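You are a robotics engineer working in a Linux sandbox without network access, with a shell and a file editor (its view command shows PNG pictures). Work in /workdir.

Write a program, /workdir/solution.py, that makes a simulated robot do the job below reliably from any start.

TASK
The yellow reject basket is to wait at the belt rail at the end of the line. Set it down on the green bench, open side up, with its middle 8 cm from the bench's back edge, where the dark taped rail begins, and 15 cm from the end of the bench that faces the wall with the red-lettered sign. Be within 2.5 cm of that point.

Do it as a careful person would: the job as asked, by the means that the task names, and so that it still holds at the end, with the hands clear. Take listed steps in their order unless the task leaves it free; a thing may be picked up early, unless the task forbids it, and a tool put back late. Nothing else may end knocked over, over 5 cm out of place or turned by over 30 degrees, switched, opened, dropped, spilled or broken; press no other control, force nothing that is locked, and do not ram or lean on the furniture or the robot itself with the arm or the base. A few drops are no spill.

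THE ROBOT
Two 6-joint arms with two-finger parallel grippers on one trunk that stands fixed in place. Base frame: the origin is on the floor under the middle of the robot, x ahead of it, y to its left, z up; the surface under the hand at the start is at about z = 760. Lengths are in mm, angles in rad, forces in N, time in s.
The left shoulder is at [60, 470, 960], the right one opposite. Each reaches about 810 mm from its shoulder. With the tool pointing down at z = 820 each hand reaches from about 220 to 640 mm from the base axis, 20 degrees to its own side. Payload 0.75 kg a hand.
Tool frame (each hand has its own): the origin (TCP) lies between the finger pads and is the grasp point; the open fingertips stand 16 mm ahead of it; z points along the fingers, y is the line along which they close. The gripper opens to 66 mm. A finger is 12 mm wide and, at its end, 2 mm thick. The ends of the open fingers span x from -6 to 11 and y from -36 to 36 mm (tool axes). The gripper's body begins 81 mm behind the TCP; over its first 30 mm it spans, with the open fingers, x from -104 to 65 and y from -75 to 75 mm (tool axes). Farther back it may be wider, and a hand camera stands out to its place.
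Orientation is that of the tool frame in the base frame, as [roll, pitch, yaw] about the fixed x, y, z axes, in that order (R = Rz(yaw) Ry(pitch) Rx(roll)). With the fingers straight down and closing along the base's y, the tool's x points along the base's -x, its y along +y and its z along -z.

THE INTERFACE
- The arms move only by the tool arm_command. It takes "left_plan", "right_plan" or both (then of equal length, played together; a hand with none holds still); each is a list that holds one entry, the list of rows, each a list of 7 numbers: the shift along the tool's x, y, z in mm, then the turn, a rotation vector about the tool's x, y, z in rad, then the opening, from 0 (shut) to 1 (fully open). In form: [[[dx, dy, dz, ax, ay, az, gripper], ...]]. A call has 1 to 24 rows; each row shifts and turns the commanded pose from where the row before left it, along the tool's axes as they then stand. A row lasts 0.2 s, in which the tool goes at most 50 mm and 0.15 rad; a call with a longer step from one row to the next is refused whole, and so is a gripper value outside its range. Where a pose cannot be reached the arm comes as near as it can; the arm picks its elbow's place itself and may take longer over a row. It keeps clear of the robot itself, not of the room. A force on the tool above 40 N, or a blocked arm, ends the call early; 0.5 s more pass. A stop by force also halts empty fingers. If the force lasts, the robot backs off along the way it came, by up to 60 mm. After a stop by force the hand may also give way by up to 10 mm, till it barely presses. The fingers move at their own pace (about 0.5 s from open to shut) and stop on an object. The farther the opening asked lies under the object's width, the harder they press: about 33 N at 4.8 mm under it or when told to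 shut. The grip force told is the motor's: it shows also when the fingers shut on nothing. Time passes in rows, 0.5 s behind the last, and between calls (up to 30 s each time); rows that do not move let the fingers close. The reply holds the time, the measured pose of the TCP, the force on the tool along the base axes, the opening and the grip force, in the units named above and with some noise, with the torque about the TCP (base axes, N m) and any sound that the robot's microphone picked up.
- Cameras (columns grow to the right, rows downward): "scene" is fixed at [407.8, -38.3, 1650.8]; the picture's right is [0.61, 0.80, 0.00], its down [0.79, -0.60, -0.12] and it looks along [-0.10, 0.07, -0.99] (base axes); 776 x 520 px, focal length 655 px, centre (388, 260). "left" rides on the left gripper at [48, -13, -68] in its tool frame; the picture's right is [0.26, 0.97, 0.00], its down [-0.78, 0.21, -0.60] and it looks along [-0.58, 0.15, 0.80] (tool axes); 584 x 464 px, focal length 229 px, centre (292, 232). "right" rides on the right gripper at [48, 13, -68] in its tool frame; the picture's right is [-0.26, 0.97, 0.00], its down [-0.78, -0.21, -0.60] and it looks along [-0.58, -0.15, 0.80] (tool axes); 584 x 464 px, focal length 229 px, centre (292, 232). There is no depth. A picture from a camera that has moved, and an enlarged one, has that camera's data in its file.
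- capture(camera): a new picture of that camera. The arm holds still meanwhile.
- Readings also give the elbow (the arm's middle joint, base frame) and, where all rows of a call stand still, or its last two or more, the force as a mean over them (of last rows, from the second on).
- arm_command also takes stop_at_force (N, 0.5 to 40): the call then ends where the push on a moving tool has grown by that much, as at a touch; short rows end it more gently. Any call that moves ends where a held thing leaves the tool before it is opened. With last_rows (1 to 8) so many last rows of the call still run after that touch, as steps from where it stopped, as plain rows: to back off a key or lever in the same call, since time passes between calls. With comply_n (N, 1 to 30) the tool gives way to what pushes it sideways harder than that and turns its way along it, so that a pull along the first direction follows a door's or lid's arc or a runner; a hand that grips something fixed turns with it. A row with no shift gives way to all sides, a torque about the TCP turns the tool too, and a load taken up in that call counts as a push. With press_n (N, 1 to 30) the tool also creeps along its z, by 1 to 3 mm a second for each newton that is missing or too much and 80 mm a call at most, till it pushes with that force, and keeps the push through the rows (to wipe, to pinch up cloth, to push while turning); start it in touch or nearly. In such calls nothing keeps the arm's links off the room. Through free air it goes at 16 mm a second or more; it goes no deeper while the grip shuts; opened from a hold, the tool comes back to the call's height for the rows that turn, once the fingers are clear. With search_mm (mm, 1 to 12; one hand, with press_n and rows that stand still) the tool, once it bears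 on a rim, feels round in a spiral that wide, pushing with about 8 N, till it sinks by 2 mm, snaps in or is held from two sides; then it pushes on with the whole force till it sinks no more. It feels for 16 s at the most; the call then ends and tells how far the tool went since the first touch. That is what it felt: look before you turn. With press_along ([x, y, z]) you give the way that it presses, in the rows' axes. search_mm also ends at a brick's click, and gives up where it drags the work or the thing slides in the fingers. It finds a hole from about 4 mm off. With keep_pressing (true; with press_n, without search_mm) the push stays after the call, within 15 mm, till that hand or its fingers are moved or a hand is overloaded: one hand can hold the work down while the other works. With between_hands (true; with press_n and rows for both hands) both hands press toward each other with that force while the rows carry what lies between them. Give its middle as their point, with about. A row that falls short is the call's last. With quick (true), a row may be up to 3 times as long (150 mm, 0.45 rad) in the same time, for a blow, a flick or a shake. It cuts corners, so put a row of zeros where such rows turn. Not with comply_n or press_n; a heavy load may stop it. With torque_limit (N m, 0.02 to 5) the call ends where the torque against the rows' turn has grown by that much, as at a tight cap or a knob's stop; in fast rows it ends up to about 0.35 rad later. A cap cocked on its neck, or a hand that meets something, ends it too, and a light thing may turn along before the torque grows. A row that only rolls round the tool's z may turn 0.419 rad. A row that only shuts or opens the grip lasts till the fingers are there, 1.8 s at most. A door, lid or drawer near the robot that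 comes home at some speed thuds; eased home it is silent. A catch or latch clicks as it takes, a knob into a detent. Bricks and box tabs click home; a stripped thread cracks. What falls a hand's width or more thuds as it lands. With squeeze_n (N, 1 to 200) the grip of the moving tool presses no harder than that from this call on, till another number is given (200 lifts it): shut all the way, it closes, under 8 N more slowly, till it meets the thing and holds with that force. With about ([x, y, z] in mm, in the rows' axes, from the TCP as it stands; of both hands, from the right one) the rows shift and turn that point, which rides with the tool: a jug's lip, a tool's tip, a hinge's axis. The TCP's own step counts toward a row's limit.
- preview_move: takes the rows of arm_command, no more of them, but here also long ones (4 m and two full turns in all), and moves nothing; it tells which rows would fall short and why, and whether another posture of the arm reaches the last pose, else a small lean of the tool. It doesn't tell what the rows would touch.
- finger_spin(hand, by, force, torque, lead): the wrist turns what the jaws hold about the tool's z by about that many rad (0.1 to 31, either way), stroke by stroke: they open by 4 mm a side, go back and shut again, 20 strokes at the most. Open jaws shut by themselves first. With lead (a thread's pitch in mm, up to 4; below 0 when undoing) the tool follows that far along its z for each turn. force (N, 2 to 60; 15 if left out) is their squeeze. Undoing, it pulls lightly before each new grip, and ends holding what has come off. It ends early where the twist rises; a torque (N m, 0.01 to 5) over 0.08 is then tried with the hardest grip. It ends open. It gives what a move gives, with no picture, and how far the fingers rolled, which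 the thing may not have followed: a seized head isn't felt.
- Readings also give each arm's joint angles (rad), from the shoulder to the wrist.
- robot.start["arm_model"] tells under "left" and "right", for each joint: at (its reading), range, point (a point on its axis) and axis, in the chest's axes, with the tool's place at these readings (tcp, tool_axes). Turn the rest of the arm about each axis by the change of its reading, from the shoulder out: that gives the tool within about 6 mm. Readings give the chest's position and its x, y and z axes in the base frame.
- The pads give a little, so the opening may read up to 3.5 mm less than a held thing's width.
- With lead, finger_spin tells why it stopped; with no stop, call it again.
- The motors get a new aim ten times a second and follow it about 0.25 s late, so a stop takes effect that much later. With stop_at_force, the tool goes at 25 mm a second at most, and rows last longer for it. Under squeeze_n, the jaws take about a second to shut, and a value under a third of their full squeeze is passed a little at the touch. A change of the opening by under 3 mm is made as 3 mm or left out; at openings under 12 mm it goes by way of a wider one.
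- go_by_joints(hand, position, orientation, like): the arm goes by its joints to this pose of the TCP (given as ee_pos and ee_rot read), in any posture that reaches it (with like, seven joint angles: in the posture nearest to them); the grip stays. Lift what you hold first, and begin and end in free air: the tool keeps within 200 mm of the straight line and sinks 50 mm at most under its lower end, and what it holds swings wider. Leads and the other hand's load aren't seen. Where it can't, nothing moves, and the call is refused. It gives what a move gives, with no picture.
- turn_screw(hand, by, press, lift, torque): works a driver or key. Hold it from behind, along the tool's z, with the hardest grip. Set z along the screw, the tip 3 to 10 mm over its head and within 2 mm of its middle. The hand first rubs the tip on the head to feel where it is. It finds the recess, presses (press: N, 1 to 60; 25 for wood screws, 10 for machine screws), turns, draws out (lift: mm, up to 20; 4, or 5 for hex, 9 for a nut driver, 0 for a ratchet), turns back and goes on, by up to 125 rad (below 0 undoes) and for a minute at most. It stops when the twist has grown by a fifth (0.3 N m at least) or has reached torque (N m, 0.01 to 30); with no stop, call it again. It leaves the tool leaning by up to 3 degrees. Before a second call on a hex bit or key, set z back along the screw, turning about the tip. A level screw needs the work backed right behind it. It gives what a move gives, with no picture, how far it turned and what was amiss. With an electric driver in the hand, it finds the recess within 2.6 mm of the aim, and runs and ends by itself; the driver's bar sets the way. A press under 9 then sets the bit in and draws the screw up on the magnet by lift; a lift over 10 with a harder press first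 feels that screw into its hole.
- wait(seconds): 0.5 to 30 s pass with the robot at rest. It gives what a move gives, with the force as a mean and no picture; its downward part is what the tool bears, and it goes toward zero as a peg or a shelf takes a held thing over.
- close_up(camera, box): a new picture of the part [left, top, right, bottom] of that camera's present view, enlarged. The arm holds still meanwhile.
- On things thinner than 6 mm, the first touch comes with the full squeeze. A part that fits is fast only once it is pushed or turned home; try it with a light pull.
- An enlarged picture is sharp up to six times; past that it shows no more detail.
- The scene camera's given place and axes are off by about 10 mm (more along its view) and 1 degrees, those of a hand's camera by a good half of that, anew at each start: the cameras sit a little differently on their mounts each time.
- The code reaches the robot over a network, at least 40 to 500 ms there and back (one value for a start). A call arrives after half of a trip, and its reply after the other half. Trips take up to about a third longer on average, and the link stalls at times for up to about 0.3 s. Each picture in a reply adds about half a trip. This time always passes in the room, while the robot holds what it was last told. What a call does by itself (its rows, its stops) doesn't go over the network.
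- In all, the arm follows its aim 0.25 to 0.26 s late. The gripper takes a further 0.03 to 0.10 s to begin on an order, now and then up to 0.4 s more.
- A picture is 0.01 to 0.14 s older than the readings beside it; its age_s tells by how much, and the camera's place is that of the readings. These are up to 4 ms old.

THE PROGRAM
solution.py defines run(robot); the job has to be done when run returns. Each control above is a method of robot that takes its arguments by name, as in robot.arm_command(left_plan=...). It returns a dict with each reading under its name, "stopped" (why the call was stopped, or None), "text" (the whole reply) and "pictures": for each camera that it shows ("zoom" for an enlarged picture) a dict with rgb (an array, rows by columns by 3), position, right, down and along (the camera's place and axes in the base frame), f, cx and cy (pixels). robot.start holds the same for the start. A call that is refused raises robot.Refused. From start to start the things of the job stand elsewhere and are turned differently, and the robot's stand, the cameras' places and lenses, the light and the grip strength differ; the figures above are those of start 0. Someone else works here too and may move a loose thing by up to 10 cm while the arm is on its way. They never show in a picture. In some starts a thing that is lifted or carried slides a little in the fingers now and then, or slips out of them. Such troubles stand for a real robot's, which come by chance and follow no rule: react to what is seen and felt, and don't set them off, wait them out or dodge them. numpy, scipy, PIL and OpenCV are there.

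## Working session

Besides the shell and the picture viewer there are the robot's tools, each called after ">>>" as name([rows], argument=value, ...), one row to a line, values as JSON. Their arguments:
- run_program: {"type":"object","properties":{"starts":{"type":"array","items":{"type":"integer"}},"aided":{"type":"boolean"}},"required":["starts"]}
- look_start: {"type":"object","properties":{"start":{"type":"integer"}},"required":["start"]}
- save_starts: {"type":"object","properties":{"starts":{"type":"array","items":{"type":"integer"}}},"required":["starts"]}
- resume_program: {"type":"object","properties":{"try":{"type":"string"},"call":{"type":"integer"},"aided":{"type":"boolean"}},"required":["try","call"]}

Start 0 reads:
t: 0.0
left_ee_pos: [387.8, 156.5, 970.1]
left_ee_rot: [3.131, -0.01, 3.142]
left_contact_force: [-0.1, -0.2, 0.2]
left_torque: [0.03, 0.0, 0.03]
left_finger_gap: 66.0
left_gripper_force: 0.0
left_joint angles: [0.763, 0.358, 0.0, 1.382, 0.0, 1.417, 0.763]
left_elbow: [175.9, 358.9, 1219.8]
right_ee_pos: [378.5, -177.7, 1004.4]
right_ee_rot: [-3.131, -0.009, -3.14]
right_contact_force: [-1.4, 0.2, 0.3]
right_torque: [0.02, 0.02, -0.02]
right_finger_gap: 66.0
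right_gripper_force: 0.1
right_joint angles: [0.744, 0.267, 0.0, 1.403, -0.002, 1.485, 0.74]
right_elbow: [160.0, -377.9, 1234.0]
chest position: [-0.3, -0.0, 960.1]
chest axes: [[1.0, -0.0002, 0.0], [0.0002, 1.0, 0.0], [0.0, 0.0, 1.0]]
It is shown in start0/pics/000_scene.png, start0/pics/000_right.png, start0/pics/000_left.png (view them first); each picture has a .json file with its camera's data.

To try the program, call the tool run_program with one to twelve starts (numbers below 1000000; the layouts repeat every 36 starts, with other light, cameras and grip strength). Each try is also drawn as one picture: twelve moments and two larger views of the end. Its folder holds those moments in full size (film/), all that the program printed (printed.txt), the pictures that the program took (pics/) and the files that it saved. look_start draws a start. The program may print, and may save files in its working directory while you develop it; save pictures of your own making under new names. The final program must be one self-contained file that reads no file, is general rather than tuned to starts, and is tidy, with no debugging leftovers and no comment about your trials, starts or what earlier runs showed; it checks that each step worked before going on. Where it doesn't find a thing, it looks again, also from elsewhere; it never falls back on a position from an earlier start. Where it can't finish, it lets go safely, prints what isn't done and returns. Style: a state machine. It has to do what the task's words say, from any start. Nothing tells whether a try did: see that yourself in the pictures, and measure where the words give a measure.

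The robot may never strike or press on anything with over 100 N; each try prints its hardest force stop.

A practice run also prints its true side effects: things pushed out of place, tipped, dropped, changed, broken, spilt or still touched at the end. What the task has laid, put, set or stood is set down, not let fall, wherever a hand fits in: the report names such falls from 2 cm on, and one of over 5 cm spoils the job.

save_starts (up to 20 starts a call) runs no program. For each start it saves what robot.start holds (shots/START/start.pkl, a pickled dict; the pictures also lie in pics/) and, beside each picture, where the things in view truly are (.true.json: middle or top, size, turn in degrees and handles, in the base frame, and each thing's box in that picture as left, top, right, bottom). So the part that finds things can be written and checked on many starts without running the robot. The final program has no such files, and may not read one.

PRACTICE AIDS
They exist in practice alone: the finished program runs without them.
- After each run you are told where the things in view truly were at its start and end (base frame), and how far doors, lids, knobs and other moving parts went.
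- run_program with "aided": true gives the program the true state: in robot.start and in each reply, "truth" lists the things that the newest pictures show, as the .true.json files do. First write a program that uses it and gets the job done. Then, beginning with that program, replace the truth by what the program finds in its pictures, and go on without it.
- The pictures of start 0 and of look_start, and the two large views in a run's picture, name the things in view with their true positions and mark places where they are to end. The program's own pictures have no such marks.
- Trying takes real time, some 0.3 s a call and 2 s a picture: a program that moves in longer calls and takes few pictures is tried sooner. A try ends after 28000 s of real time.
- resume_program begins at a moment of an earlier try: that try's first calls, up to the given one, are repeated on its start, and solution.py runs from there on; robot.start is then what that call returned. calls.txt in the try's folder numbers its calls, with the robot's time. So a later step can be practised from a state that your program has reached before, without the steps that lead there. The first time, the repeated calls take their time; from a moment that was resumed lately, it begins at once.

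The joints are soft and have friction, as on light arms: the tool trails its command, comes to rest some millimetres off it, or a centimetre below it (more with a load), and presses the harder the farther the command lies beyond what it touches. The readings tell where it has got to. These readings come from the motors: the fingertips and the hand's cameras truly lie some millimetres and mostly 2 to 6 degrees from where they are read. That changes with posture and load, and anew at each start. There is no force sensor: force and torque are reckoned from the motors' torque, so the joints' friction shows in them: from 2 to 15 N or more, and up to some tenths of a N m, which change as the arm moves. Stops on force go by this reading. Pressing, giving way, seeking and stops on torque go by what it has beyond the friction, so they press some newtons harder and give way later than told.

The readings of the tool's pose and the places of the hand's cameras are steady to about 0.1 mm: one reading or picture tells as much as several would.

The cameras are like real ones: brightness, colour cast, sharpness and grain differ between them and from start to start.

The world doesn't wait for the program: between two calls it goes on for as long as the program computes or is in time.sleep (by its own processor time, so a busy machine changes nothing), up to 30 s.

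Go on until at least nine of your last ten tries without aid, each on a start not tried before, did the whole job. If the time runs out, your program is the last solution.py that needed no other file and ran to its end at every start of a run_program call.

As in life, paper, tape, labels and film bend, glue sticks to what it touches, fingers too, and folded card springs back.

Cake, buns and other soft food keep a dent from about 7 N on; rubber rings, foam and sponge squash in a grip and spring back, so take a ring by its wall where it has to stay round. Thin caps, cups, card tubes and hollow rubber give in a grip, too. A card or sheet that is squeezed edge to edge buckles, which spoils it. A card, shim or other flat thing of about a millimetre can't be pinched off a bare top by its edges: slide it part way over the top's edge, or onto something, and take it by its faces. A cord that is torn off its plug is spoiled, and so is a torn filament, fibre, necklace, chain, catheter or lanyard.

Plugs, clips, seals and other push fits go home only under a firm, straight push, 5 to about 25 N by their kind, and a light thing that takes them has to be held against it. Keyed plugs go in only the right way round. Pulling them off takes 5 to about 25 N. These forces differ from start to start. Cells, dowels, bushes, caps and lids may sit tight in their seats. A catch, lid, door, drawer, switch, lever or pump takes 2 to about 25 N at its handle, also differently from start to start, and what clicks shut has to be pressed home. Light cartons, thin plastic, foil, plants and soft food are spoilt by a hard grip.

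```bash
cd /workdir; ls -laR . | head -50; cat start0/pics/*.json; nproc; free -g; python3 -V
```

```text
.:
total 16
drwxr-xr-x  4 agent agent 4096 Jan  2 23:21 .
drwxr-xr-x 22 root  root  4096 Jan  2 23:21 ..
drwxr-xr-x  2 agent agent 4096 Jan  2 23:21 pics
drwxr-xr-x  3 agent agent 4096 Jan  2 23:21 start0

./pics:
total 8
drwxr-xr-x 2 agent agent 4096 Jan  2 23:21 .
drwxr-xr-x 4 agent agent 4096 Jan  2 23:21 ..

./start0:
total 12
drwxr-xr-x 3 agent agent 4096 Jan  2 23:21 .
drwxr-xr-x 4 agent agent 4096 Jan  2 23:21 ..
drwxr-xr-x 2 agent agent 4096 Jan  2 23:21 pics

./start0/pics:
total 1244
drwxr-xr-x 2 agent agent   4096 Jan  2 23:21 .
drwxr-xr-x 3 agent agent   4096 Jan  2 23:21 ..
-rw-r--r-- 1 agent agent    195 Jan  1  1970 000_left.json
-rw-r--r-- 1 agent agent 378935 Jan  1  1970 000_left.png
-rw-r--r-- 1 agent agent    198 Jan  1  1970 000_right.json
-rw-r--r-- 1 agent agent 338537 Jan  1  1970 000_right.png
-rw-r--r-- 1 agent agent    195 Jan  1  1970 000_scene.json
-rw-r--r-- 1 agent agent 532197 Jan  1  1970 000_scene.png
{"position": [341.1, 142.9, 1036.6], "right": [-0.2558, 0.9667, 0.0125], "down": [0.7821, 0.1992, 0.5904], "along": [0.5682, 0.1608, -0.807], "f": 229.2, "cx": 292.0, "cy": 232.0, "age_s": 0.033}{"position": [331.1, -164.7, 1072.2], "right": [0.2538, 0.9672, -0.012], "down": [0.7819, -0.1978, 0.5912], "along": [0.5694, -0.1594, -0.8065], "f": 229.2, "cx": 292.0, "cy": 232.0, "age_s": 0.053}{"position": [407.8, -38.3, 1650.8], "right": [0.6052, 0.7961, 0.0], "down": [0.7901, -0.6006, -0.1227], "along": [-0.0977, 0.0742, -0.9924], "f": 655.1, "cx": 388.0, "cy": 260.0, "age_s": 0.065}2
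               total        used        free      shared  buff/cache   available
Mem:               3           0           3           0           0           3
Swap:              0           0           0
Python 3.13.15
```

View /workdir/start0/pics/000_scene.png

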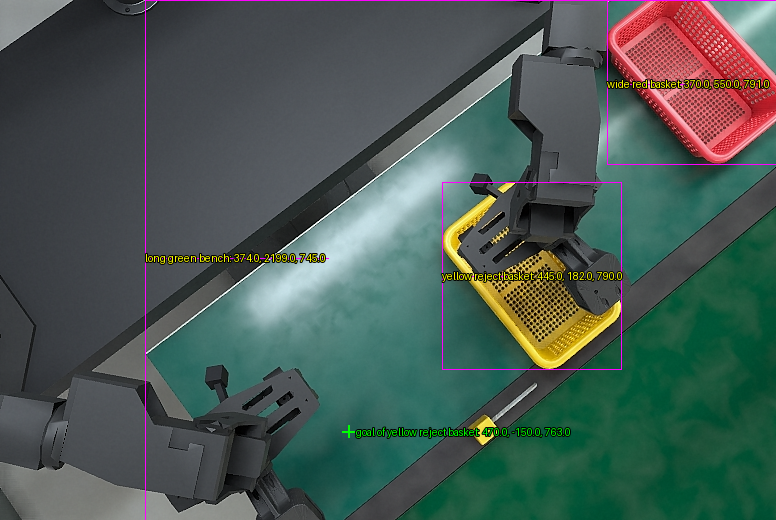

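View /workdir/start0/pics/000_right.png

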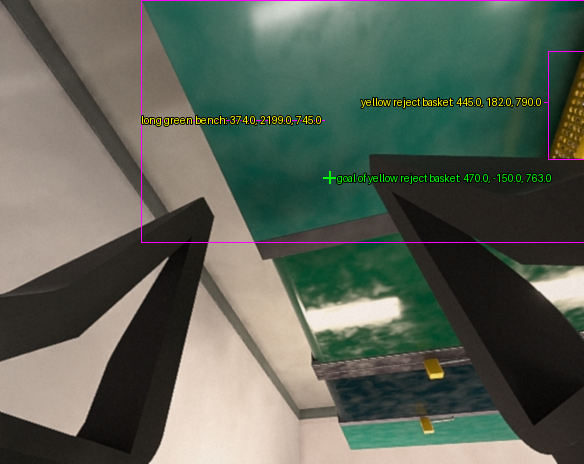

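View /workdir/start0/pics/000_left.png

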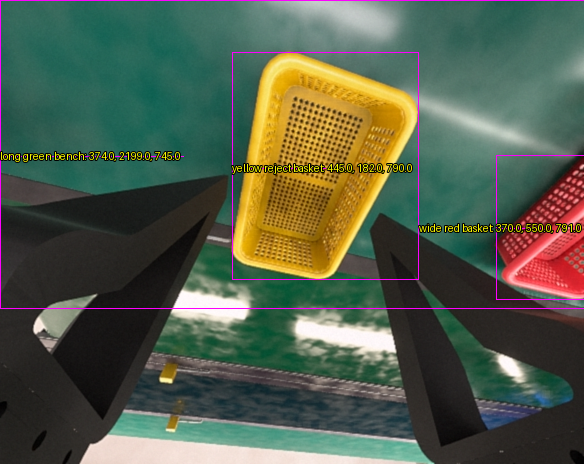

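>>> save_starts(starts=[0,1,2,3,4,5,6,7,8,9,10,11,12,13,14,15,16,17,18,19])

```text
shots/0: start.pkl, pics/000_scene.true.json, pics/000_right.true.json, pics/000_left.true.json
shots/1: start.pkl, pics/000_scene.true.json, pics/000_right.true.json, pics/000_left.true.json
shots/2: start.pkl, pics/000_scene.true.json, pics/000_right.true.json, pics/000_left.true.json
shots/3: start.pkl, pics/000_scene.true.json, pics/000_right.true.json, pics/000_left.true.json
shots/4: start.pkl, pics/000_scene.true.json, pics/000_right.true.json, pics/000_left.true.json
shots/5: start.pkl, pics/000_scene.true.json, pics/000_right.true.json, pics/000_left.true.json
shots/6: start.pkl, pics/000_scene.true.json, pics/000_right.true.json, pics/000_left.true.json
shots/7: start.pkl, pics/000_scene.true.json, pics/000_right.true.json, pics/000_left.true.json
shots/8: start.pkl, pics/000_scene.true.json, pics/000_right.true.json, pics/000_left.true.json
shots/9: start.pkl, pics/000_scene.true.json, pics/000_right.true.json, pics/000_left.true.json
shots/10: start.pkl, pics/000_scene.true.json, pics/000_right.true.json, pics/000_left.true.json
shots/11: start.pkl, pics/000_scene.true.json, pics/000_right.true.json, pics/000_left.true.json
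shots/12: start.pkl, pics/000_scene.true.json, pics/000_right.true.json, pics/000_left.true.json
shots/13: start.pkl, pics/000_scene.true.json, pics/000_right.true.json, pics/000_left.true.json
shots/14: start.pkl, pics/000_scene.true.json, pics/000_right.true.json, pics/000_left.true.json
shots/15: start.pkl, pics/000_scene.true.json, pics/000_right.true.json, pics/000_left.true.json
shots/16: start.pkl, pics/000_scene.true.json, pics/000_right.true.json, pics/000_left.true.json
shots/17: start.pkl, pics/000_scene.true.json, pics/000_right.true.json, pics/000_left.true.json
shots/18: start.pkl, pics/000_scene.true.json, pics/000_right.true.json, pics/000_left.true.json
shots/19: start.pkl, pics/000_scene.true.json, pics/000_right.true.json, pics/000_left.true.json
```

>>> look_start(start=1)

```text
t: 0.0
left_ee_pos: [322.8, 267.1, 1087.3]
left_ee_rot: [3.133, -0.009, -3.14]
left_contact_force: [-0.5, 0.3, -0.3]
left_torque: [-0.03, -0.04, 0.0]
left_finger_gap: 66.0
left_gripper_force: 0.1
left_joint angles: [0.658, -0.08, 0.0, 1.574, 0.0, 1.66, 0.658]
left_elbow: [88.2, 447.9, 1263.8]
right_ee_pos: [353.9, -4.3, 968.5]
right_ee_rot: [-3.128, -0.009, -3.14]
right_contact_force: [1.9, 2.7, 1.1]
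right_torque: [-0.04, 0.06, -0.02]
right_finger_gap: 66.0
right_gripper_force: 0.2
right_joint angles: [1.009, 0.803, 0.0, 0.625, 0.0, 1.731, 1.007]
right_elbow: [197.1, -252.2, 1125.0]
chest position: [0.3, 0.0, 960.2]
chest axes: [[1.0, 0.0, 0.0], [0.0, 1.0, 0.0], [0.0, 0.0, 1.0]]
pictures: runs/002_start1/pics/000_scene.png, runs/002_start1/pics/000_right.png, runs/002_start1/pics/000_left.png
```

>>> save_starts(starts=[20,21,22,23,24,25,26,27,28,29,30,31,32,33,34,35])

```text
shots/20: start.pkl, pics/000_scene.true.json, pics/000_right.true.json, pics/000_left.true.json
shots/21: start.pkl, pics/000_scene.true.json, pics/000_right.true.json, pics/000_left.true.json
shots/22: start.pkl, pics/000_scene.true.json, pics/000_right.true.json, pics/000_left.true.json
shots/23: start.pkl, pics/000_scene.true.json, pics/000_right.true.json, pics/000_left.true.json
shots/24: start.pkl, pics/000_scene.true.json, pics/000_right.true.json, pics/000_left.true.json
shots/25: start.pkl, pics/000_scene.true.json, pics/000_right.true.json, pics/000_left.true.json
shots/26: start.pkl, pics/000_scene.true.json, pics/000_right.true.json, pics/000_left.true.json
shots/27: start.pkl, pics/000_scene.true.json, pics/000_right.true.json, pics/000_left.true.json
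shots/28: start.pkl, pics/000_scene.true.json, pics/000_right.true.json, pics/000_left.true.json
shots/29: start.pkl, pics/000_scene.true.json, pics/000_right.true.json, pics/000_left.true.json
shots/30: start.pkl, pics/000_scene.true.json, pics/000_right.true.json, pics/000_left.true.json
shots/31: start.pkl, pics/000_scene.true.json, pics/000_right.true.json, pics/000_left.true.json
shots/32: start.pkl, pics/000_scene.true.json, pics/000_right.true.json, pics/000_left.true.json
shots/33: start.pkl, pics/000_scene.true.json, pics/000_right.true.json, pics/000_left.true.json
shots/34: start.pkl, pics/000_scene.true.json, pics/000_right.true.json, pics/000_left.true.json
shots/35: start.pkl, pics/000_scene.true.json, pics/000_right.true.json, pics/000_left.true.json
```

```bash
cd /workdir; ls -R shots/0; cat shots/0/pics/*.true.json; python3 -c "
import pickle,numpy as np
d=pickle.load(open('shots/0/start.pkl','rb'))
for k,v in d.items():
    if k=='pictures':
        for c,p in v.items(): print(c,{a:(b if a!='rgb' else (b.shape,b.dtype)) for a,b in p.items()})
    else: print(k,v)
"
```

```text
shots/0:
pics
start.pkl

shots/0/pics:
000_left.json
000_left.png
000_left.true.json
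000_right.json
000_right.png
000_right.true.json
000_scene.json
000_scene.png
000_scene.true.json
{"time_s": 0.0, "things": [{"name": "yellow reject basket", "centre": [445.0, 182.0, 790.0], "size": [142.0, 234.0, 60.0], "yaw": -90.0, "tilt": 0, "foot_top_z": [760.0, 820.0], "box": [232, 52, 418, 279]}, {"name": "long green bench", "centre": [374.0, 2199.0, 745.0], "size": [4998.0, 348.0, 30.0], "yaw": -90.0, "tilt": 0, "foot_top_z": [730.0, 760.0], "box": [0, 0, 584, 308]}, {"name": "wide red basket", "centre": [370.0, 550.0, 791.0], "size": [155.0, 245.0, 62.0], "yaw": -90.0, "tilt": 0, "foot_top_z": [760.0, 822.0], "box": [496, 155, 584, 299]}]}{"time_s": 0.0, "things": [{"name": "yellow reject basket", "centre": [445.0, 182.0, 790.0], "size": [142.0, 234.0, 60.0], "yaw": -90.0, "tilt": 0, "foot_top_z": [760.0, 820.0], "box": [548, 51, 584, 159]}, {"name": "long green bench", "centre": [374.0, 2199.0, 745.0], "size": [4998.0, 348.0, 30.0], "yaw": -90.0, "tilt": 0, "foot_top_z": [730.0, 760.0], "box": [141, 0, 584, 242]}, {"name": "wide red basket", "centre": [370.0, 550.0, 791.0], "size": [155.0, 245.0, 62.0], "yaw": -90.0, "tilt": 0, "foot_top_z": [760.0, 822.0]}]}{"time_s": 0.0, "things": [{"name": "yellow reject basket", "centre": [445.0, 182.0, 790.0], "size": [142.0, 234.0, 60.0], "yaw": -90.0, "tilt": 0, "foot_top_z": [760.0, 820.0], "box": [442, 182, 621, 369]}, {"name": "long green bench", "centre": [374.0, 2199.0, 745.0], "size": [4998.0, 348.0, 30.0], "yaw": -90.0, "tilt": 0, "foot_top_z": [730.0, 760.0], "box": [145, 0, 776, 520]}, {"name": "wide red basket", "centre": [370.0, 550.0, 791.0], "size": [155.0, 245.0, 62.0], "yaw": -90.0, "tilt": 0, "foot_top_z": [760.0, 822.0], "box": [607, 0, 776, 164]}]}stopped None
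text t: 0.0
left_ee_pos: [387.8, 156.5, 970.1]
left_ee_rot: [3.131, -0.01, 3.142]
left_contact_force: [-0.1, -0.2, 0.2]
left_torque: [0.03, 0.0, 0.03]
left_finger_gap: 66.0
left_gripper_force: 0.0
left_joint angles: [0.763, 0.358, 0.0, 1.382, 0.0, 1.417, 0.763]
left_elbow: [175.9, 358.9, 1219.8]
right_ee_pos: [378.5, -177.7, 1004.4]
right_ee_rot: [-3.131, -0.009, -3.14]
right_contact_force: [-1.4, 0.2, 0.3]
right_torque: [0.02, 0.02, -0.02]
right_finger_gap: 66.0
right_gripper_force: 0.1
right_joint angles: [0.744, 0.267, 0.0, 1.403, -0.002, 1.485, 0.74]
right_elbow: [160.0, -377.9, 1234.0]
chest position: [-0.3, -0.0, 960.1]
chest axes: [[1.0, -0.0002, 0.0], [0.0002, 1.0, 0.0], [0.0, 0.0, 1.0]]
t 0.0
left_ee_pos [387.8, 156.5, 970.1]
left_ee_rot [3.131, -0.01, 3.142]
left_contact_force [-0.1, -0.2, 0.2]
left_torque [0.03, 0.0, 0.03]
left_finger_gap 66.0
left_gripper_force 0.0
left_joint angles [0.763, 0.358, 0.0, 1.382, 0.0, 1.417, 0.763]
left_elbow [175.9, 358.9, 1219.8]
right_ee_pos [378.5, -177.7, 1004.4]
right_ee_rot [-3.131, -0.009, -3.14]
right_contact_force [-1.4, 0.2, 0.3]
right_torque [0.02, 0.02, -0.02]
right_finger_gap 66.0
right_gripper_force 0.1
right_joint angles [0.744, 0.267, 0.0, 1.403, -0.002, 1.485, 0.74]
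right_elbow [160.0, -377.9, 1234.0]
chest position [-0.3, -0.0, 960.1]
chest axes [[1.0, -0.0002, 0.0], [0.0002, 1.0, 0.0], [0.0, 0.0, 1.0]]
scene {'position': array([ 407.8,  -38.3, 1650.8]), 'right': array([0.6052, 0.7961, 0.    ]), 'down': array([ 0.7901, -0.6006, -0.1227]), 'along': array([-0.0977,  0.0742, -0.9924]), 'f': 655.1, 'cx': 388.0, 'cy': 260.0, 'age_s': 0.065, 'rgb': ((520, 776, 3), dtype('uint8'))}
right {'position': array([ 331.1, -164.7, 1072.2]), 'right': array([ 0.2538,  0.9672, -0.012 ]), 'down': array([ 0.7819, -0.1978,  0.5912]), 'along': array([ 0.5694, -0.1594, -0.8065]), 'f': 229.2, 'cx': 292.0, 'cy': 232.0, 'age_s': 0.053, 'rgb': ((464, 584, 3), dtype('uint8'))}
left {'position': array([ 341.1,  142.9, 1036.6]), 'right': array([-0.2558,  0.9667,  0.0125]), 'down': array([0.7821, 0.1992, 0.5904]), 'along': array([ 0.5682,  0.1608, -0.807 ]), 'f': 229.2, 'cx': 292.0, 'cy': 232.0, 'age_s': 0.033, 'rgb': ((464, 584, 3), dtype('uint8'))}
arm_model {'left': {'at': [0.76323, 0.35762, 0.0, 1.38213, 0.0, 1.41651, 0.76219], 'range': [[-3.05433, 3.05433], [-1.81514, 1.22173], [0.0, 0.0], [0.03491, 3.10669], [-3.05433, 3.05433], [-1.8326, 2.19911], [-3.05433, 3.05433]], 'point': [[60.0, 470.0, -48.0], [60.0, 470.0, 0.0], [60.0, 470.0, 0.0], [176.2, 358.8, 260.2], [318.6, 222.6, 226.5], [389.9, 154.4, 209.7], [388.8, 155.5, 105.0]], 'axis': [[0.0, 0.0, -1.0], [0.6913, 0.7226, 0.0], [0.0, 0.0, 0.0], [0.6913, 0.7226, 0.0], [-0.7123, 0.6814, 0.1682], [0.6913, 0.7226, 0.0], [0.0106, -0.0102, 0.9999]], 'slides': [False, False, False, False, False, False, False], 'tcp': [387.8, 156.5, 10.0], 'tool_axes': [[-1.0, 0.0003, 0.0098], [0.0004, 0.9999, 0.0102], [-0.0098, 0.0102, -0.9999]]}, 'right': {'at': [0.74316, 0.26669, 0.0, 1.40255, -0.00087, 1.48597, 0.74054], 'range':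 [[-3.05433, 3.05433], [-1.81514, 1.22173], [0.0, 0.0], [0.03491, 3.10669], [-3.05433, 3.05433], [-1.8326, 2.19911], [-3.05433, 3.05433]], 'point': [[60.0, -470.0, -48.1], [60.0, -470.0, 0.0], [60.0, -470.0, 0.0], [160.5, -377.6, 273.7], [307.1, -242.9, 254.0], [380.3, -175.6, 244.2], [379.3, -176.6, 139.5]], 'axis': [[0.0, 0.0, 1.0], [-0.6767, 0.7363, 0.0], [0.0, 0.0, 0.0], [-0.6767, 0.7363, 0.0], [0.7327, 0.6734, -0.0983], [-0.6767, 0.7362, -0.001], [-0.0094, -0.01, -0.9999]], 'slides': [False, False, False, False, False, False, False], 'tcp': [378.5, -177.6, 44.5], 'tool_axes': [[-1.0, -0.0019, 0.0086], [-0.002, 0.9999, -0.0099], [-0.0086, -0.01, -0.9999]]}}
```

```bash
cd /workdir; cat > tab.py <<'E'
import json,pickle,numpy as np
for s in range(36):
    d=pickle.load(open(f'shots/{s}/start.pkl','rb'))
    th={}
    for c in ('scene','left','right'):
        for t in json.load(open(f'shots/{s}/pics/000_{c}.true.json'))['things']: th[t['name']]=t
    p=d['pictures']['scene']
    print(s,'L',d['left_ee_pos'],'R',d['right_ee_pos'],'cam',p['position'],p['along'].round(2),p['right'].round(2),p['f'],d['pictures']['left']['f'],d['chest position'])
    for n,t in th.items(): print('     ',n,t['centre'],t['size'],t['yaw'])
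E
python3 tab.py
python3 -c "
from PIL import Image
for k in range(3):
    im=Image.new('RGB',(517*4,346*3))
    for i in range(12):
        im.paste(Image.open(f'shots/{k*12+i}/pics/000_scene.png').resize((517,346)),(i%4*517,i//4*346))
    im.save(f'pics/m{k}.png')
"
```

```text
0 L [387.8, 156.5, 970.1] R [378.5, -177.7, 1004.4] cam [ 407.8  -38.3 1650.8] [-0.1   0.07 -0.99] [0.61 0.8  0.  ] 655.1 229.2 [-0.3, -0.0, 960.1]
      yellow reject basket [445.0, 182.0, 790.0] [142.0, 234.0, 60.0] -90.0
      long green bench [374.0, 2199.0, 745.0] [4998.0, 348.0, 30.0] -90.0
      wide red basket [370.0, 550.0, 791.0] [155.0, 245.0, 62.0] -90.0
1 L [322.8, 267.1, 1087.3] R [353.9, -4.3, 968.5] cam [ 651.2   49.  1690.5] [-0.4   0.07 -0.91] [0.18 0.98 0.  ] 714.3 229.2 [0.3, 0.0, 960.2]
      yellow reject basket [404.0, 380.0, 790.0] [142.0, 234.0, 60.0] -90.0
      long green bench [374.0, 2249.0, 745.0] [4998.0, 348.0, 30.0] -90.0
2 L [420.5, 224.4, 998.0] R [275.4, -90.7, 1078.3] cam [ 362.1 -102.6 1670.1] [-0.07  0.18 -0.98] [0.93 0.36 0.  ] 631.2 229.2 [-0.0, 0.1, 960.1]
      yellow reject basket [379.0, 239.0, 790.0] [142.0, 234.0, 60.0] -90.0
      long green bench [374.0, 2199.0, 745.0] [4998.0, 348.0, 30.0] -90.0
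      wide red basket [370.0, 573.0, 791.0] [155.0, 245.0, 62.0] -90.0
3 L [340.1, 97.4, 970.1] R [375.8, -277.0, 1089.8] cam [ 106.3  -18.4 2042.9] [ 0.16 -0.03 -0.99] [-0.2  -0.98  0.  ] 714.3 229.2 [0.0, -0.2, 959.8]
      yellow reject basket [334.0, 139.0, 790.0] [142.0, 234.0, 60.0] -90.0
      long green bench [374.0, 2099.0, 745.0] [4998.0, 348.0, 30.0] -90.0
      wide red basket [370.0, 360.0, 791.0] [155.0, 245.0, 62.0] -90.0
4 L [366.6, 201.7, 1031.4] R [270.5, -104.0, 1064.3] cam [ 480.1 -108.4 1619.2] [-0.24  0.17 -0.95] [0.57 0.82 0.  ] 620.3 229.2 [-0.1, -0.2, 959.9]
      yellow reject basket [402.0, 175.0, 790.0] [142.0, 234.0, 60.0] -90.0
      long green bench [374.0, 2199.0, 745.0] [4998.0, 348.0, 30.0] -90.0
      wide red basket [409.0, 500.0, 791.0] [155.0, 245.0, 62.0] -90.0
5 L [347.4, 68.5, 1020.6] R [378.9, -176.7, 970.7] cam [ 346.9  325.2 1925.8] [-0.02 -0.33 -0.94] [-1.    0.05  0.  ] 714.3 229.2 [-0.1, 0.2, 960.0]
      yellow reject basket [422.0, 92.0, 790.0] [142.0, 234.0, 60.0] -90.0
      long green bench [374.0, 2149.0, 745.0] [4998.0, 348.0, 30.0] -90.0
      wide red basket [370.0, 405.0, 791.0] [155.0, 245.0, 62.0] -90.0
6 L [327.6, 135.0, 1032.6] R [385.4, -161.4, 969.6] cam [ 405.7   43.5 1708.5] [-0.13 -0.04 -0.99] [-0.32  0.95  0.  ] 714.3 229.2 [-0.0, 0.1, 960.0]
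      yellow reject basket [343.0, 256.0, 790.0] [142.0, 234.0, 60.0] -90.0
      long green bench [374.0, 2149.0, 745.0] [4998.0, 348.0, 30.0] -90.0
      wide red basket [413.0, 450.0, 791.0] [155.0, 245.0, 62.0] -90.0
7 L [339.6, 101.4, 1000.4] R [267.2, -112.6, 1071.0] cam [ 209.8 -164.7 1683.4] [ 0.11  0.14 -0.98] [ 0.79 -0.62  0.  ] 714.3 229.2 [0.1, -0.1, 959.7]
      yellow reject basket [340.0, 129.0, 790.0] [142.0, 234.0, 60.0] -90.0
      long green bench [424.0, 2149.0, 745.0] [4998.0, 348.0, 30.0] -90.0
8 L [337.2, 109.2, 1039.4] R [313.4, -165.5, 1065.1] cam [ 562.7  -57.5 1617.7] [-0.31  0.08 -0.95] [0.26 0.97 0.  ] 670.2 229.2 [-0.2, -0.1, 960.0]
      yellow reject basket [437.0, 137.0, 790.0] [142.0, 234.0, 60.0] -90.0
      long green bench [424.0, 2199.0, 745.0] [4998.0, 348.0, 30.0] -90.0
9 L [344.8, 80.0, 970.1] R [320.3, -269.6, 1093.8] cam [ 541.9  -69.7 1605.2] [-0.3  -0.06 -0.95] [-0.19  0.98  0.  ] 714.3 229.2 [-0.1, 0.1, 960.0]
      yellow reject basket [399.0, -11.0, 790.0] [142.0, 234.0, 60.0] -90.0
      long green bench [374.0, 2149.0, 745.0] [4998.0, 348.0, 30.0] -90.0
      wide red basket [370.0, 318.0, 791.0] [155.0, 245.0, 62.0] -90.0
10 L [342.2, 91.1, 970.0] R [355.4, -220.4, 1014.0] cam [ 198.1  -41.1 1640.2] [ 0.1  -0.04 -0.99] [-0.38 -0.93  0.  ] 549.6 229.2 [-0.0, 0.0, 960.1]
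      yellow reject basket [320.0, 35.0, 790.0] [142.0, 234.0, 60.0] -90.0
      long green bench [374.0, 2199.0, 745.0] [4998.0, 348.0, 30.0] -90.0
      wide red basket [370.0, 345.0, 791.0] [155.0, 245.0, 62.0] -90.0
11 L [339.1, 102.2, 1006.7] R [328.8, -131.8, 1058.0] cam [ 508.3  198.1 1632.1] [-0.23 -0.27 -0.93] [-0.76  0.65  0.  ] 714.3 229.2 [0.1, 0.1, 959.9]
      yellow reject basket [350.0, 123.0, 790.0] [142.0, 234.0, 60.0] -90.0
      long green bench [424.0, 2199.0, 745.0] [4998.0, 348.0, 30.0] -90.0
      wide red basket [420.0, 425.0, 791.0] [155.0, 245.0, 62.0] -90.0
12 L [366.9, 200.6, 993.3] R [329.6, -129.3, 1054.8] cam [ 666.4  -34.1 2047.7] [-0.23  0.04 -0.97] [0.18 0.98 0.  ] 714.3 229.2 [-0.0, 0.1, 960.2]
      yellow reject basket [511.0, 243.0, 791.0] [142.0, 234.0, 60.0] -90.0
      long green bench [424.0, 2149.0, 745.0] [4998.0, 348.0, 30.0] -90.0
      wide red basket [506.0, 450.0, 792.0] [155.0, 245.0, 62.0] -90.0
13 L [332.3, 123.1, 1022.6] R [320.2, -150.8, 1035.1] cam [  -9.4 -291.8 2003.6] [ 0.27  0.24 -0.93] [ 0.66 -0.75  0.  ] 714.3 229.2 [0.1, -0.0, 960.0]
      yellow reject basket [318.0, 172.0, 790.0] [142.0, 234.0, 60.0] -90.0
      long green bench [374.0, 2099.0, 745.0] [4998.0, 348.0, 30.0] -90.0
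      wide red basket [370.0, 368.0, 791.0] [155.0, 245.0, 62.0] -90.0
14 L [360.4, 213.1, 1026.3] R [351.4, -39.5, 969.3] cam [ 803.5    3.5 2026.5] [-0.38  0.06 -0.92] [0.15 0.99 0.  ] 714.3 229.2 [0.1, 0.0, 959.9]
      yellow reject basket [449.0, 346.0, 790.0] [142.0, 234.0, 60.0] -90.0
      long green bench [374.0, 2199.0, 745.0] [4998.0, 348.0, 30.0] -90.0
15 L [331.3, 302.6, 1021.7] R [285.9, -47.7, 1056.7] cam [ 479.7  161.3 1780. ] [-0.14 -0.09 -0.99] [-0.54  0.84  0.  ] 600.6 229.2 [0.1, -0.1, 960.1]
      yellow reject basket [462.0, 390.0, 791.0] [142.0, 234.0, 60.0] -90.0
      long green bench [374.0, 2199.0, 745.0] [4998.0, 348.0, 30.0] -90.0
16 L [364.8, 205.5, 1043.0] R [350.4, -48.2, 994.5] cam [ 498.4  -35.  1607.8] [-0.28  0.2  -0.94] [0.58 0.81 0.  ] 606.1 229.2 [-0.1, -0.1, 960.0]
      yellow reject basket [318.0, 187.0, 790.0] [142.0, 234.0, 60.0] -90.0
      long green bench [374.0, 2299.0, 745.0] [4998.0, 348.0, 30.0] -90.0
17 L [379.6, 175.7, 1004.0] R [336.3, -112.3, 1045.5] cam [  80.7  184.8 1634.5] [ 0.29 -0.25 -0.92] [-0.65 -0.76  0.  ] 615.5 229.2 [0.2, 0.2, 960.0]
      yellow reject basket [348.0, 204.0, 790.0] [142.0, 234.0, 60.0] -90.0
      long green bench [374.0, 2199.0, 745.0] [4998.0, 348.0, 30.0] -90.0
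      wide red basket [370.0, 411.0, 791.0] [155.0, 245.0, 62.0] -90.0
18 L [355.0, 222.0, 1065.6] R [347.9, -66.7, 1027.9] cam [ 679.5  263.7 1989.8] [-0.24 -0.16 -0.96] [-0.55  0.84  0.  ] 714.3 229.2 [-0.2, 0.1, 960.0]
      yellow reject basket [417.0, 276.0, 790.0] [142.0, 234.0, 60.0] -90.0
      long green bench [374.0, 2199.0, 745.0] [4998.0, 348.0, 30.0] -90.0
      wide red basket [452.0, 500.0, 792.0] [155.0, 245.0, 62.0] -90.0
19 L [371.1, 252.5, 1017.1] R [330.5, -126.9, 991.5] cam [ 238.8    4.6 1644.4] [ 0.14  0.05 -0.99] [ 0.35 -0.94  0.  ] 714.3 229.2 [0.2, -0.0, 960.0]
      yellow reject basket [404.0, 215.0, 790.0] [142.0, 234.0, 60.0] -90.0
      long green bench [374.0, 2249.0, 745.0] [4998.0, 348.0, 30.0] -90.0
20 L [353.6, 10.6, 994.8] R [408.3, -398.5, 1032.2] cam [ 112.9  -87.  1660.7] [ 0.25 -0.09 -0.96] [-0.36 -0.93  0.  ] 592.1 229.2 [0.1, -0.0, 960.1]
      yellow reject basket [348.0, -60.0, 790.0] [142.0, 234.0, 60.0] -90.0
      long green bench [424.0, 2149.0, 745.0] [4998.0, 348.0, 30.0] -90.0
      wide red basket [420.0, 259.0, 791.0] [155.0, 245.0, 62.0] -90.0
21 L [288.9, 29.3, 1051.5] R [371.9, -336.6, 1020.2] cam [  91.1  -76.6 1938.3] [ 0.26 -0.11 -0.96] [-0.38 -0.92  0.  ] 714.3 229.2 [0.0, -0.0, 960.0]
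      yellow reject basket [450.0, -96.0, 790.0] [142.0, 234.0, 60.0] -90.0
      long green bench [424.0, 2149.0, 745.0] [4998.0, 348.0, 30.0] -90.0
      wide red basket [420.0, 273.0, 791.0] [155.0, 245.0, 62.0] -90.0
22 L [410.9, 275.5, 1026.3] R [280.0, -74.3, 1062.3] cam [ 671.1   88.6 1677. ] [-0.34 -0.09 -0.93] [-0.26  0.97  0.  ] 714.3 229.2 [0.2, 0.1, 960.0]
      yellow reject basket [421.0, 304.0, 790.0] [142.0, 234.0, 60.0] -90.0
      long green bench [424.0, 2149.0, 745.0] [4998.0, 348.0, 30.0] -90.0
      wide red basket [420.0, 635.0, 791.0] [155.0, 245.0, 62.0] -90.0
23 L [285.1, 54.3, 1065.4] R [355.6, -291.9, 1060.0] cam [ 612.3  -18.8 1659.4] [-0.27 -0.1  -0.96] [-0.34  0.94  0.  ] 714.3 229.2 [-0.0, 0.1, 960.0]
      yellow reject basket [443.0, 113.0, 790.0] [142.0, 234.0, 60.0] -90.0
      long green bench [374.0, 1999.0, 745.0] [4998.0, 348.0, 30.0] -90.0
24 L [364.5, 204.5, 1021.6] R [273.6, -97.0, 1082.8] cam [ 656.7   50.  1694.3] [-0.34 -0.05 -0.94] [-0.15  0.99  0.  ] 714.3 229.2 [-0.0, -0.1, 960.0]
      yellow reject basket [446.0, 260.0, 790.0] [142.0, 234.0, 60.0] -90.0
      long green bench [374.0, 2099.0, 745.0] [4998.0, 348.0, 30.0] -90.0
      wide red basket [370.0, 522.0, 791.0] [155.0, 245.0, 62.0] -90.0
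25 L [319.9, 152.4, 1018.4] R [341.6, -94.8, 1041.3] cam [ 595.   100.4 1613.2] [-0.31 -0.12 -0.94] [-0.36  0.93  0.  ] 714.3 229.2 [0.1, -0.0, 960.1]
      yellow reject basket [415.0, 196.0, 790.0] [142.0, 234.0, 60.0] -90.0
      long green bench [374.0, 2199.0, 745.0] [4998.0, 348.0, 30.0] -90.0
      wide red basket [370.0, 467.0, 791.0] [155.0, 245.0, 62.0] -90.0
26 L [411.5, 316.5, 1064.0] R [348.6, -57.5, 969.2] cam [ 431.3 -130.5 1687.8] [-0.19  0.22 -0.96] [0.76 0.65 0.  ] 579.1 229.2 [0.0, -0.0, 959.9]
      yellow reject basket [349.0, 299.0, 790.0] [142.0, 234.0, 60.0] -90.0
      long green bench [374.0, 2199.0, 745.0] [4998.0, 348.0, 30.0] -90.0
      wide red basket [370.0, 654.0, 791.0] [155.0, 245.0, 62.0] -90.0
27 L [261.9, 125.5, 1084.0] R [388.7, -152.8, 970.3] cam [  93.8 -103.  1644.9] [ 0.25  0.18 -0.95] [ 0.58 -0.81  0.  ] 714.3 229.2 [0.1, 0.2, 960.0]
      yellow reject basket [320.0, 116.0, 790.0] [142.0, 234.0, 60.0] -90.0
      long green bench [374.0, 2199.0, 745.0] [4998.0, 348.0, 30.0] -90.0
      wide red basket [370.0, 391.0, 791.0] [155.0, 245.0, 62.0] -90.0
28 L [295.4, 196.3, 1095.6] R [337.6, -106.6, 1002.1] cam [ 671.8   40.2 1687.3] [-0.36  0.04 -0.93] [0.1 1.  0. ] 714.3 229.2 [0.0, -0.1, 960.0]
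      yellow reject basket [446.0, 322.0, 790.0] [142.0, 234.0, 60.0] -90.0
      long green bench [374.0, 2199.0, 745.0] [4998.0, 348.0, 30.0] -90.0
29 L [367.6, 284.2, 1025.5] R [349.6, -55.3, 1000.8] cam [ 496.  -143.6 1678.2] [-0.29  0.22 -0.93] [0.62 0.79 0.  ] 573.7 229.2 [-0.0, 0.1, 960.1]
      yellow reject basket [312.0, 310.0, 790.0] [142.0, 234.0, 60.0] -90.0
      long green bench [374.0, 2199.0, 745.0] [4998.0, 348.0, 30.0] -90.0
30 L [347.0, 70.0, 969.0] R [428.4, -307.9, 1001.3] cam [ 544.7 -239.7 1639.7] [-0.23  0.22 -0.95] [0.7  0.72 0.  ] 571.6 229.2 [-0.0, -0.0, 960.1]
      yellow reject basket [489.0, 95.0, 790.0] [142.0, 234.0, 60.0] -90.0
      long green bench [424.0, 2049.0, 745.0] [4998.0, 348.0, 30.0] -90.0
      wide red basket [420.0, 404.0, 791.0] [155.0, 245.0, 62.0] -90.0
31 L [324.7, 142.4, 1038.1] R [324.5, -142.6, 1031.0] cam [ 386.1  179.9 1638.4] [-0.11 -0.24 -0.96] [-0.91  0.4   0.  ] 666.3 229.2 [0.1, 0.1, 959.9]
      yellow reject basket [404.0, 188.0, 790.0] [142.0, 234.0, 60.0] -90.0
      long green bench [374.0, 2199.0, 745.0] [4998.0, 348.0, 30.0] -90.0
      wide red basket [370.0, 384.0, 791.0] [155.0, 245.0, 62.0] -90.0
32 L [338.5, 104.7, 1040.8] R [385.9, -281.4, 1003.4] cam [ 245.5   -5.1 1614.1] [ 0.12 -0.1  -0.99] [-0.63 -0.78  0.  ] 678.9 229.2 [0.1, -0.0, 960.1]
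      yellow reject basket [399.0, -26.0, 790.0] [142.0, 234.0, 60.0] -90.0
      long green bench [374.0, 2199.0, 745.0] [4998.0, 348.0, 30.0] -90.0
      wide red basket [370.0, 350.0, 791.0] [155.0, 245.0, 62.0] -90.0
33 L [286.6, 47.4, 1050.0] R [375.6, -282.2, 1097.2] cam [ 432.9 -307.4 1740.8] [-0.12  0.23 -0.97] [0.88 0.47 0.  ] 455.1 229.2 [-0.2, -0.1, 960.0]
      yellow reject basket [382.0, 150.0, 790.0] [142.0, 234.0, 60.0] -90.0
      long green bench [424.0, 1949.0, 745.0] [4998.0, 348.0, 30.0] -90.0
34 L [329.8, 129.0, 998.6] R [345.5, -236.1, 1087.8] cam [ 612.3  -76.1 1593.2] [-0.36  0.01 -0.93] [0.02 1.   0.  ] 675.1 229.2 [0.2, -0.0, 960.0]
      yellow reject basket [448.0, 61.0, 790.0] [142.0, 234.0, 60.0] -90.0
      long green bench [374.0, 2199.0, 745.0] [4998.0, 348.0, 30.0] -90.0
      wide red basket [458.0, 500.0, 792.0] [155.0, 245.0, 62.0] -90.0
35 L [316.6, 159.1, 1045.0] R [262.9, -123.6, 1092.2] cam [ -77.    66.2 1962.7] [ 0.38 -0.06 -0.92] [-0.16 -0.99  0.  ] 714.3 229.2 [-0.1, 0.0, 959.9]
      yellow reject basket [359.0, 160.0, 790.0] [142.0, 234.0, 60.0] -90.0
      long green bench [424.0, 2199.0, 745.0] [4998.0, 348.0, 30.0] -90.0
      wide red basket [420.0, 448.0, 791.0] [155.0, 245.0, 62.0] -90.0
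```

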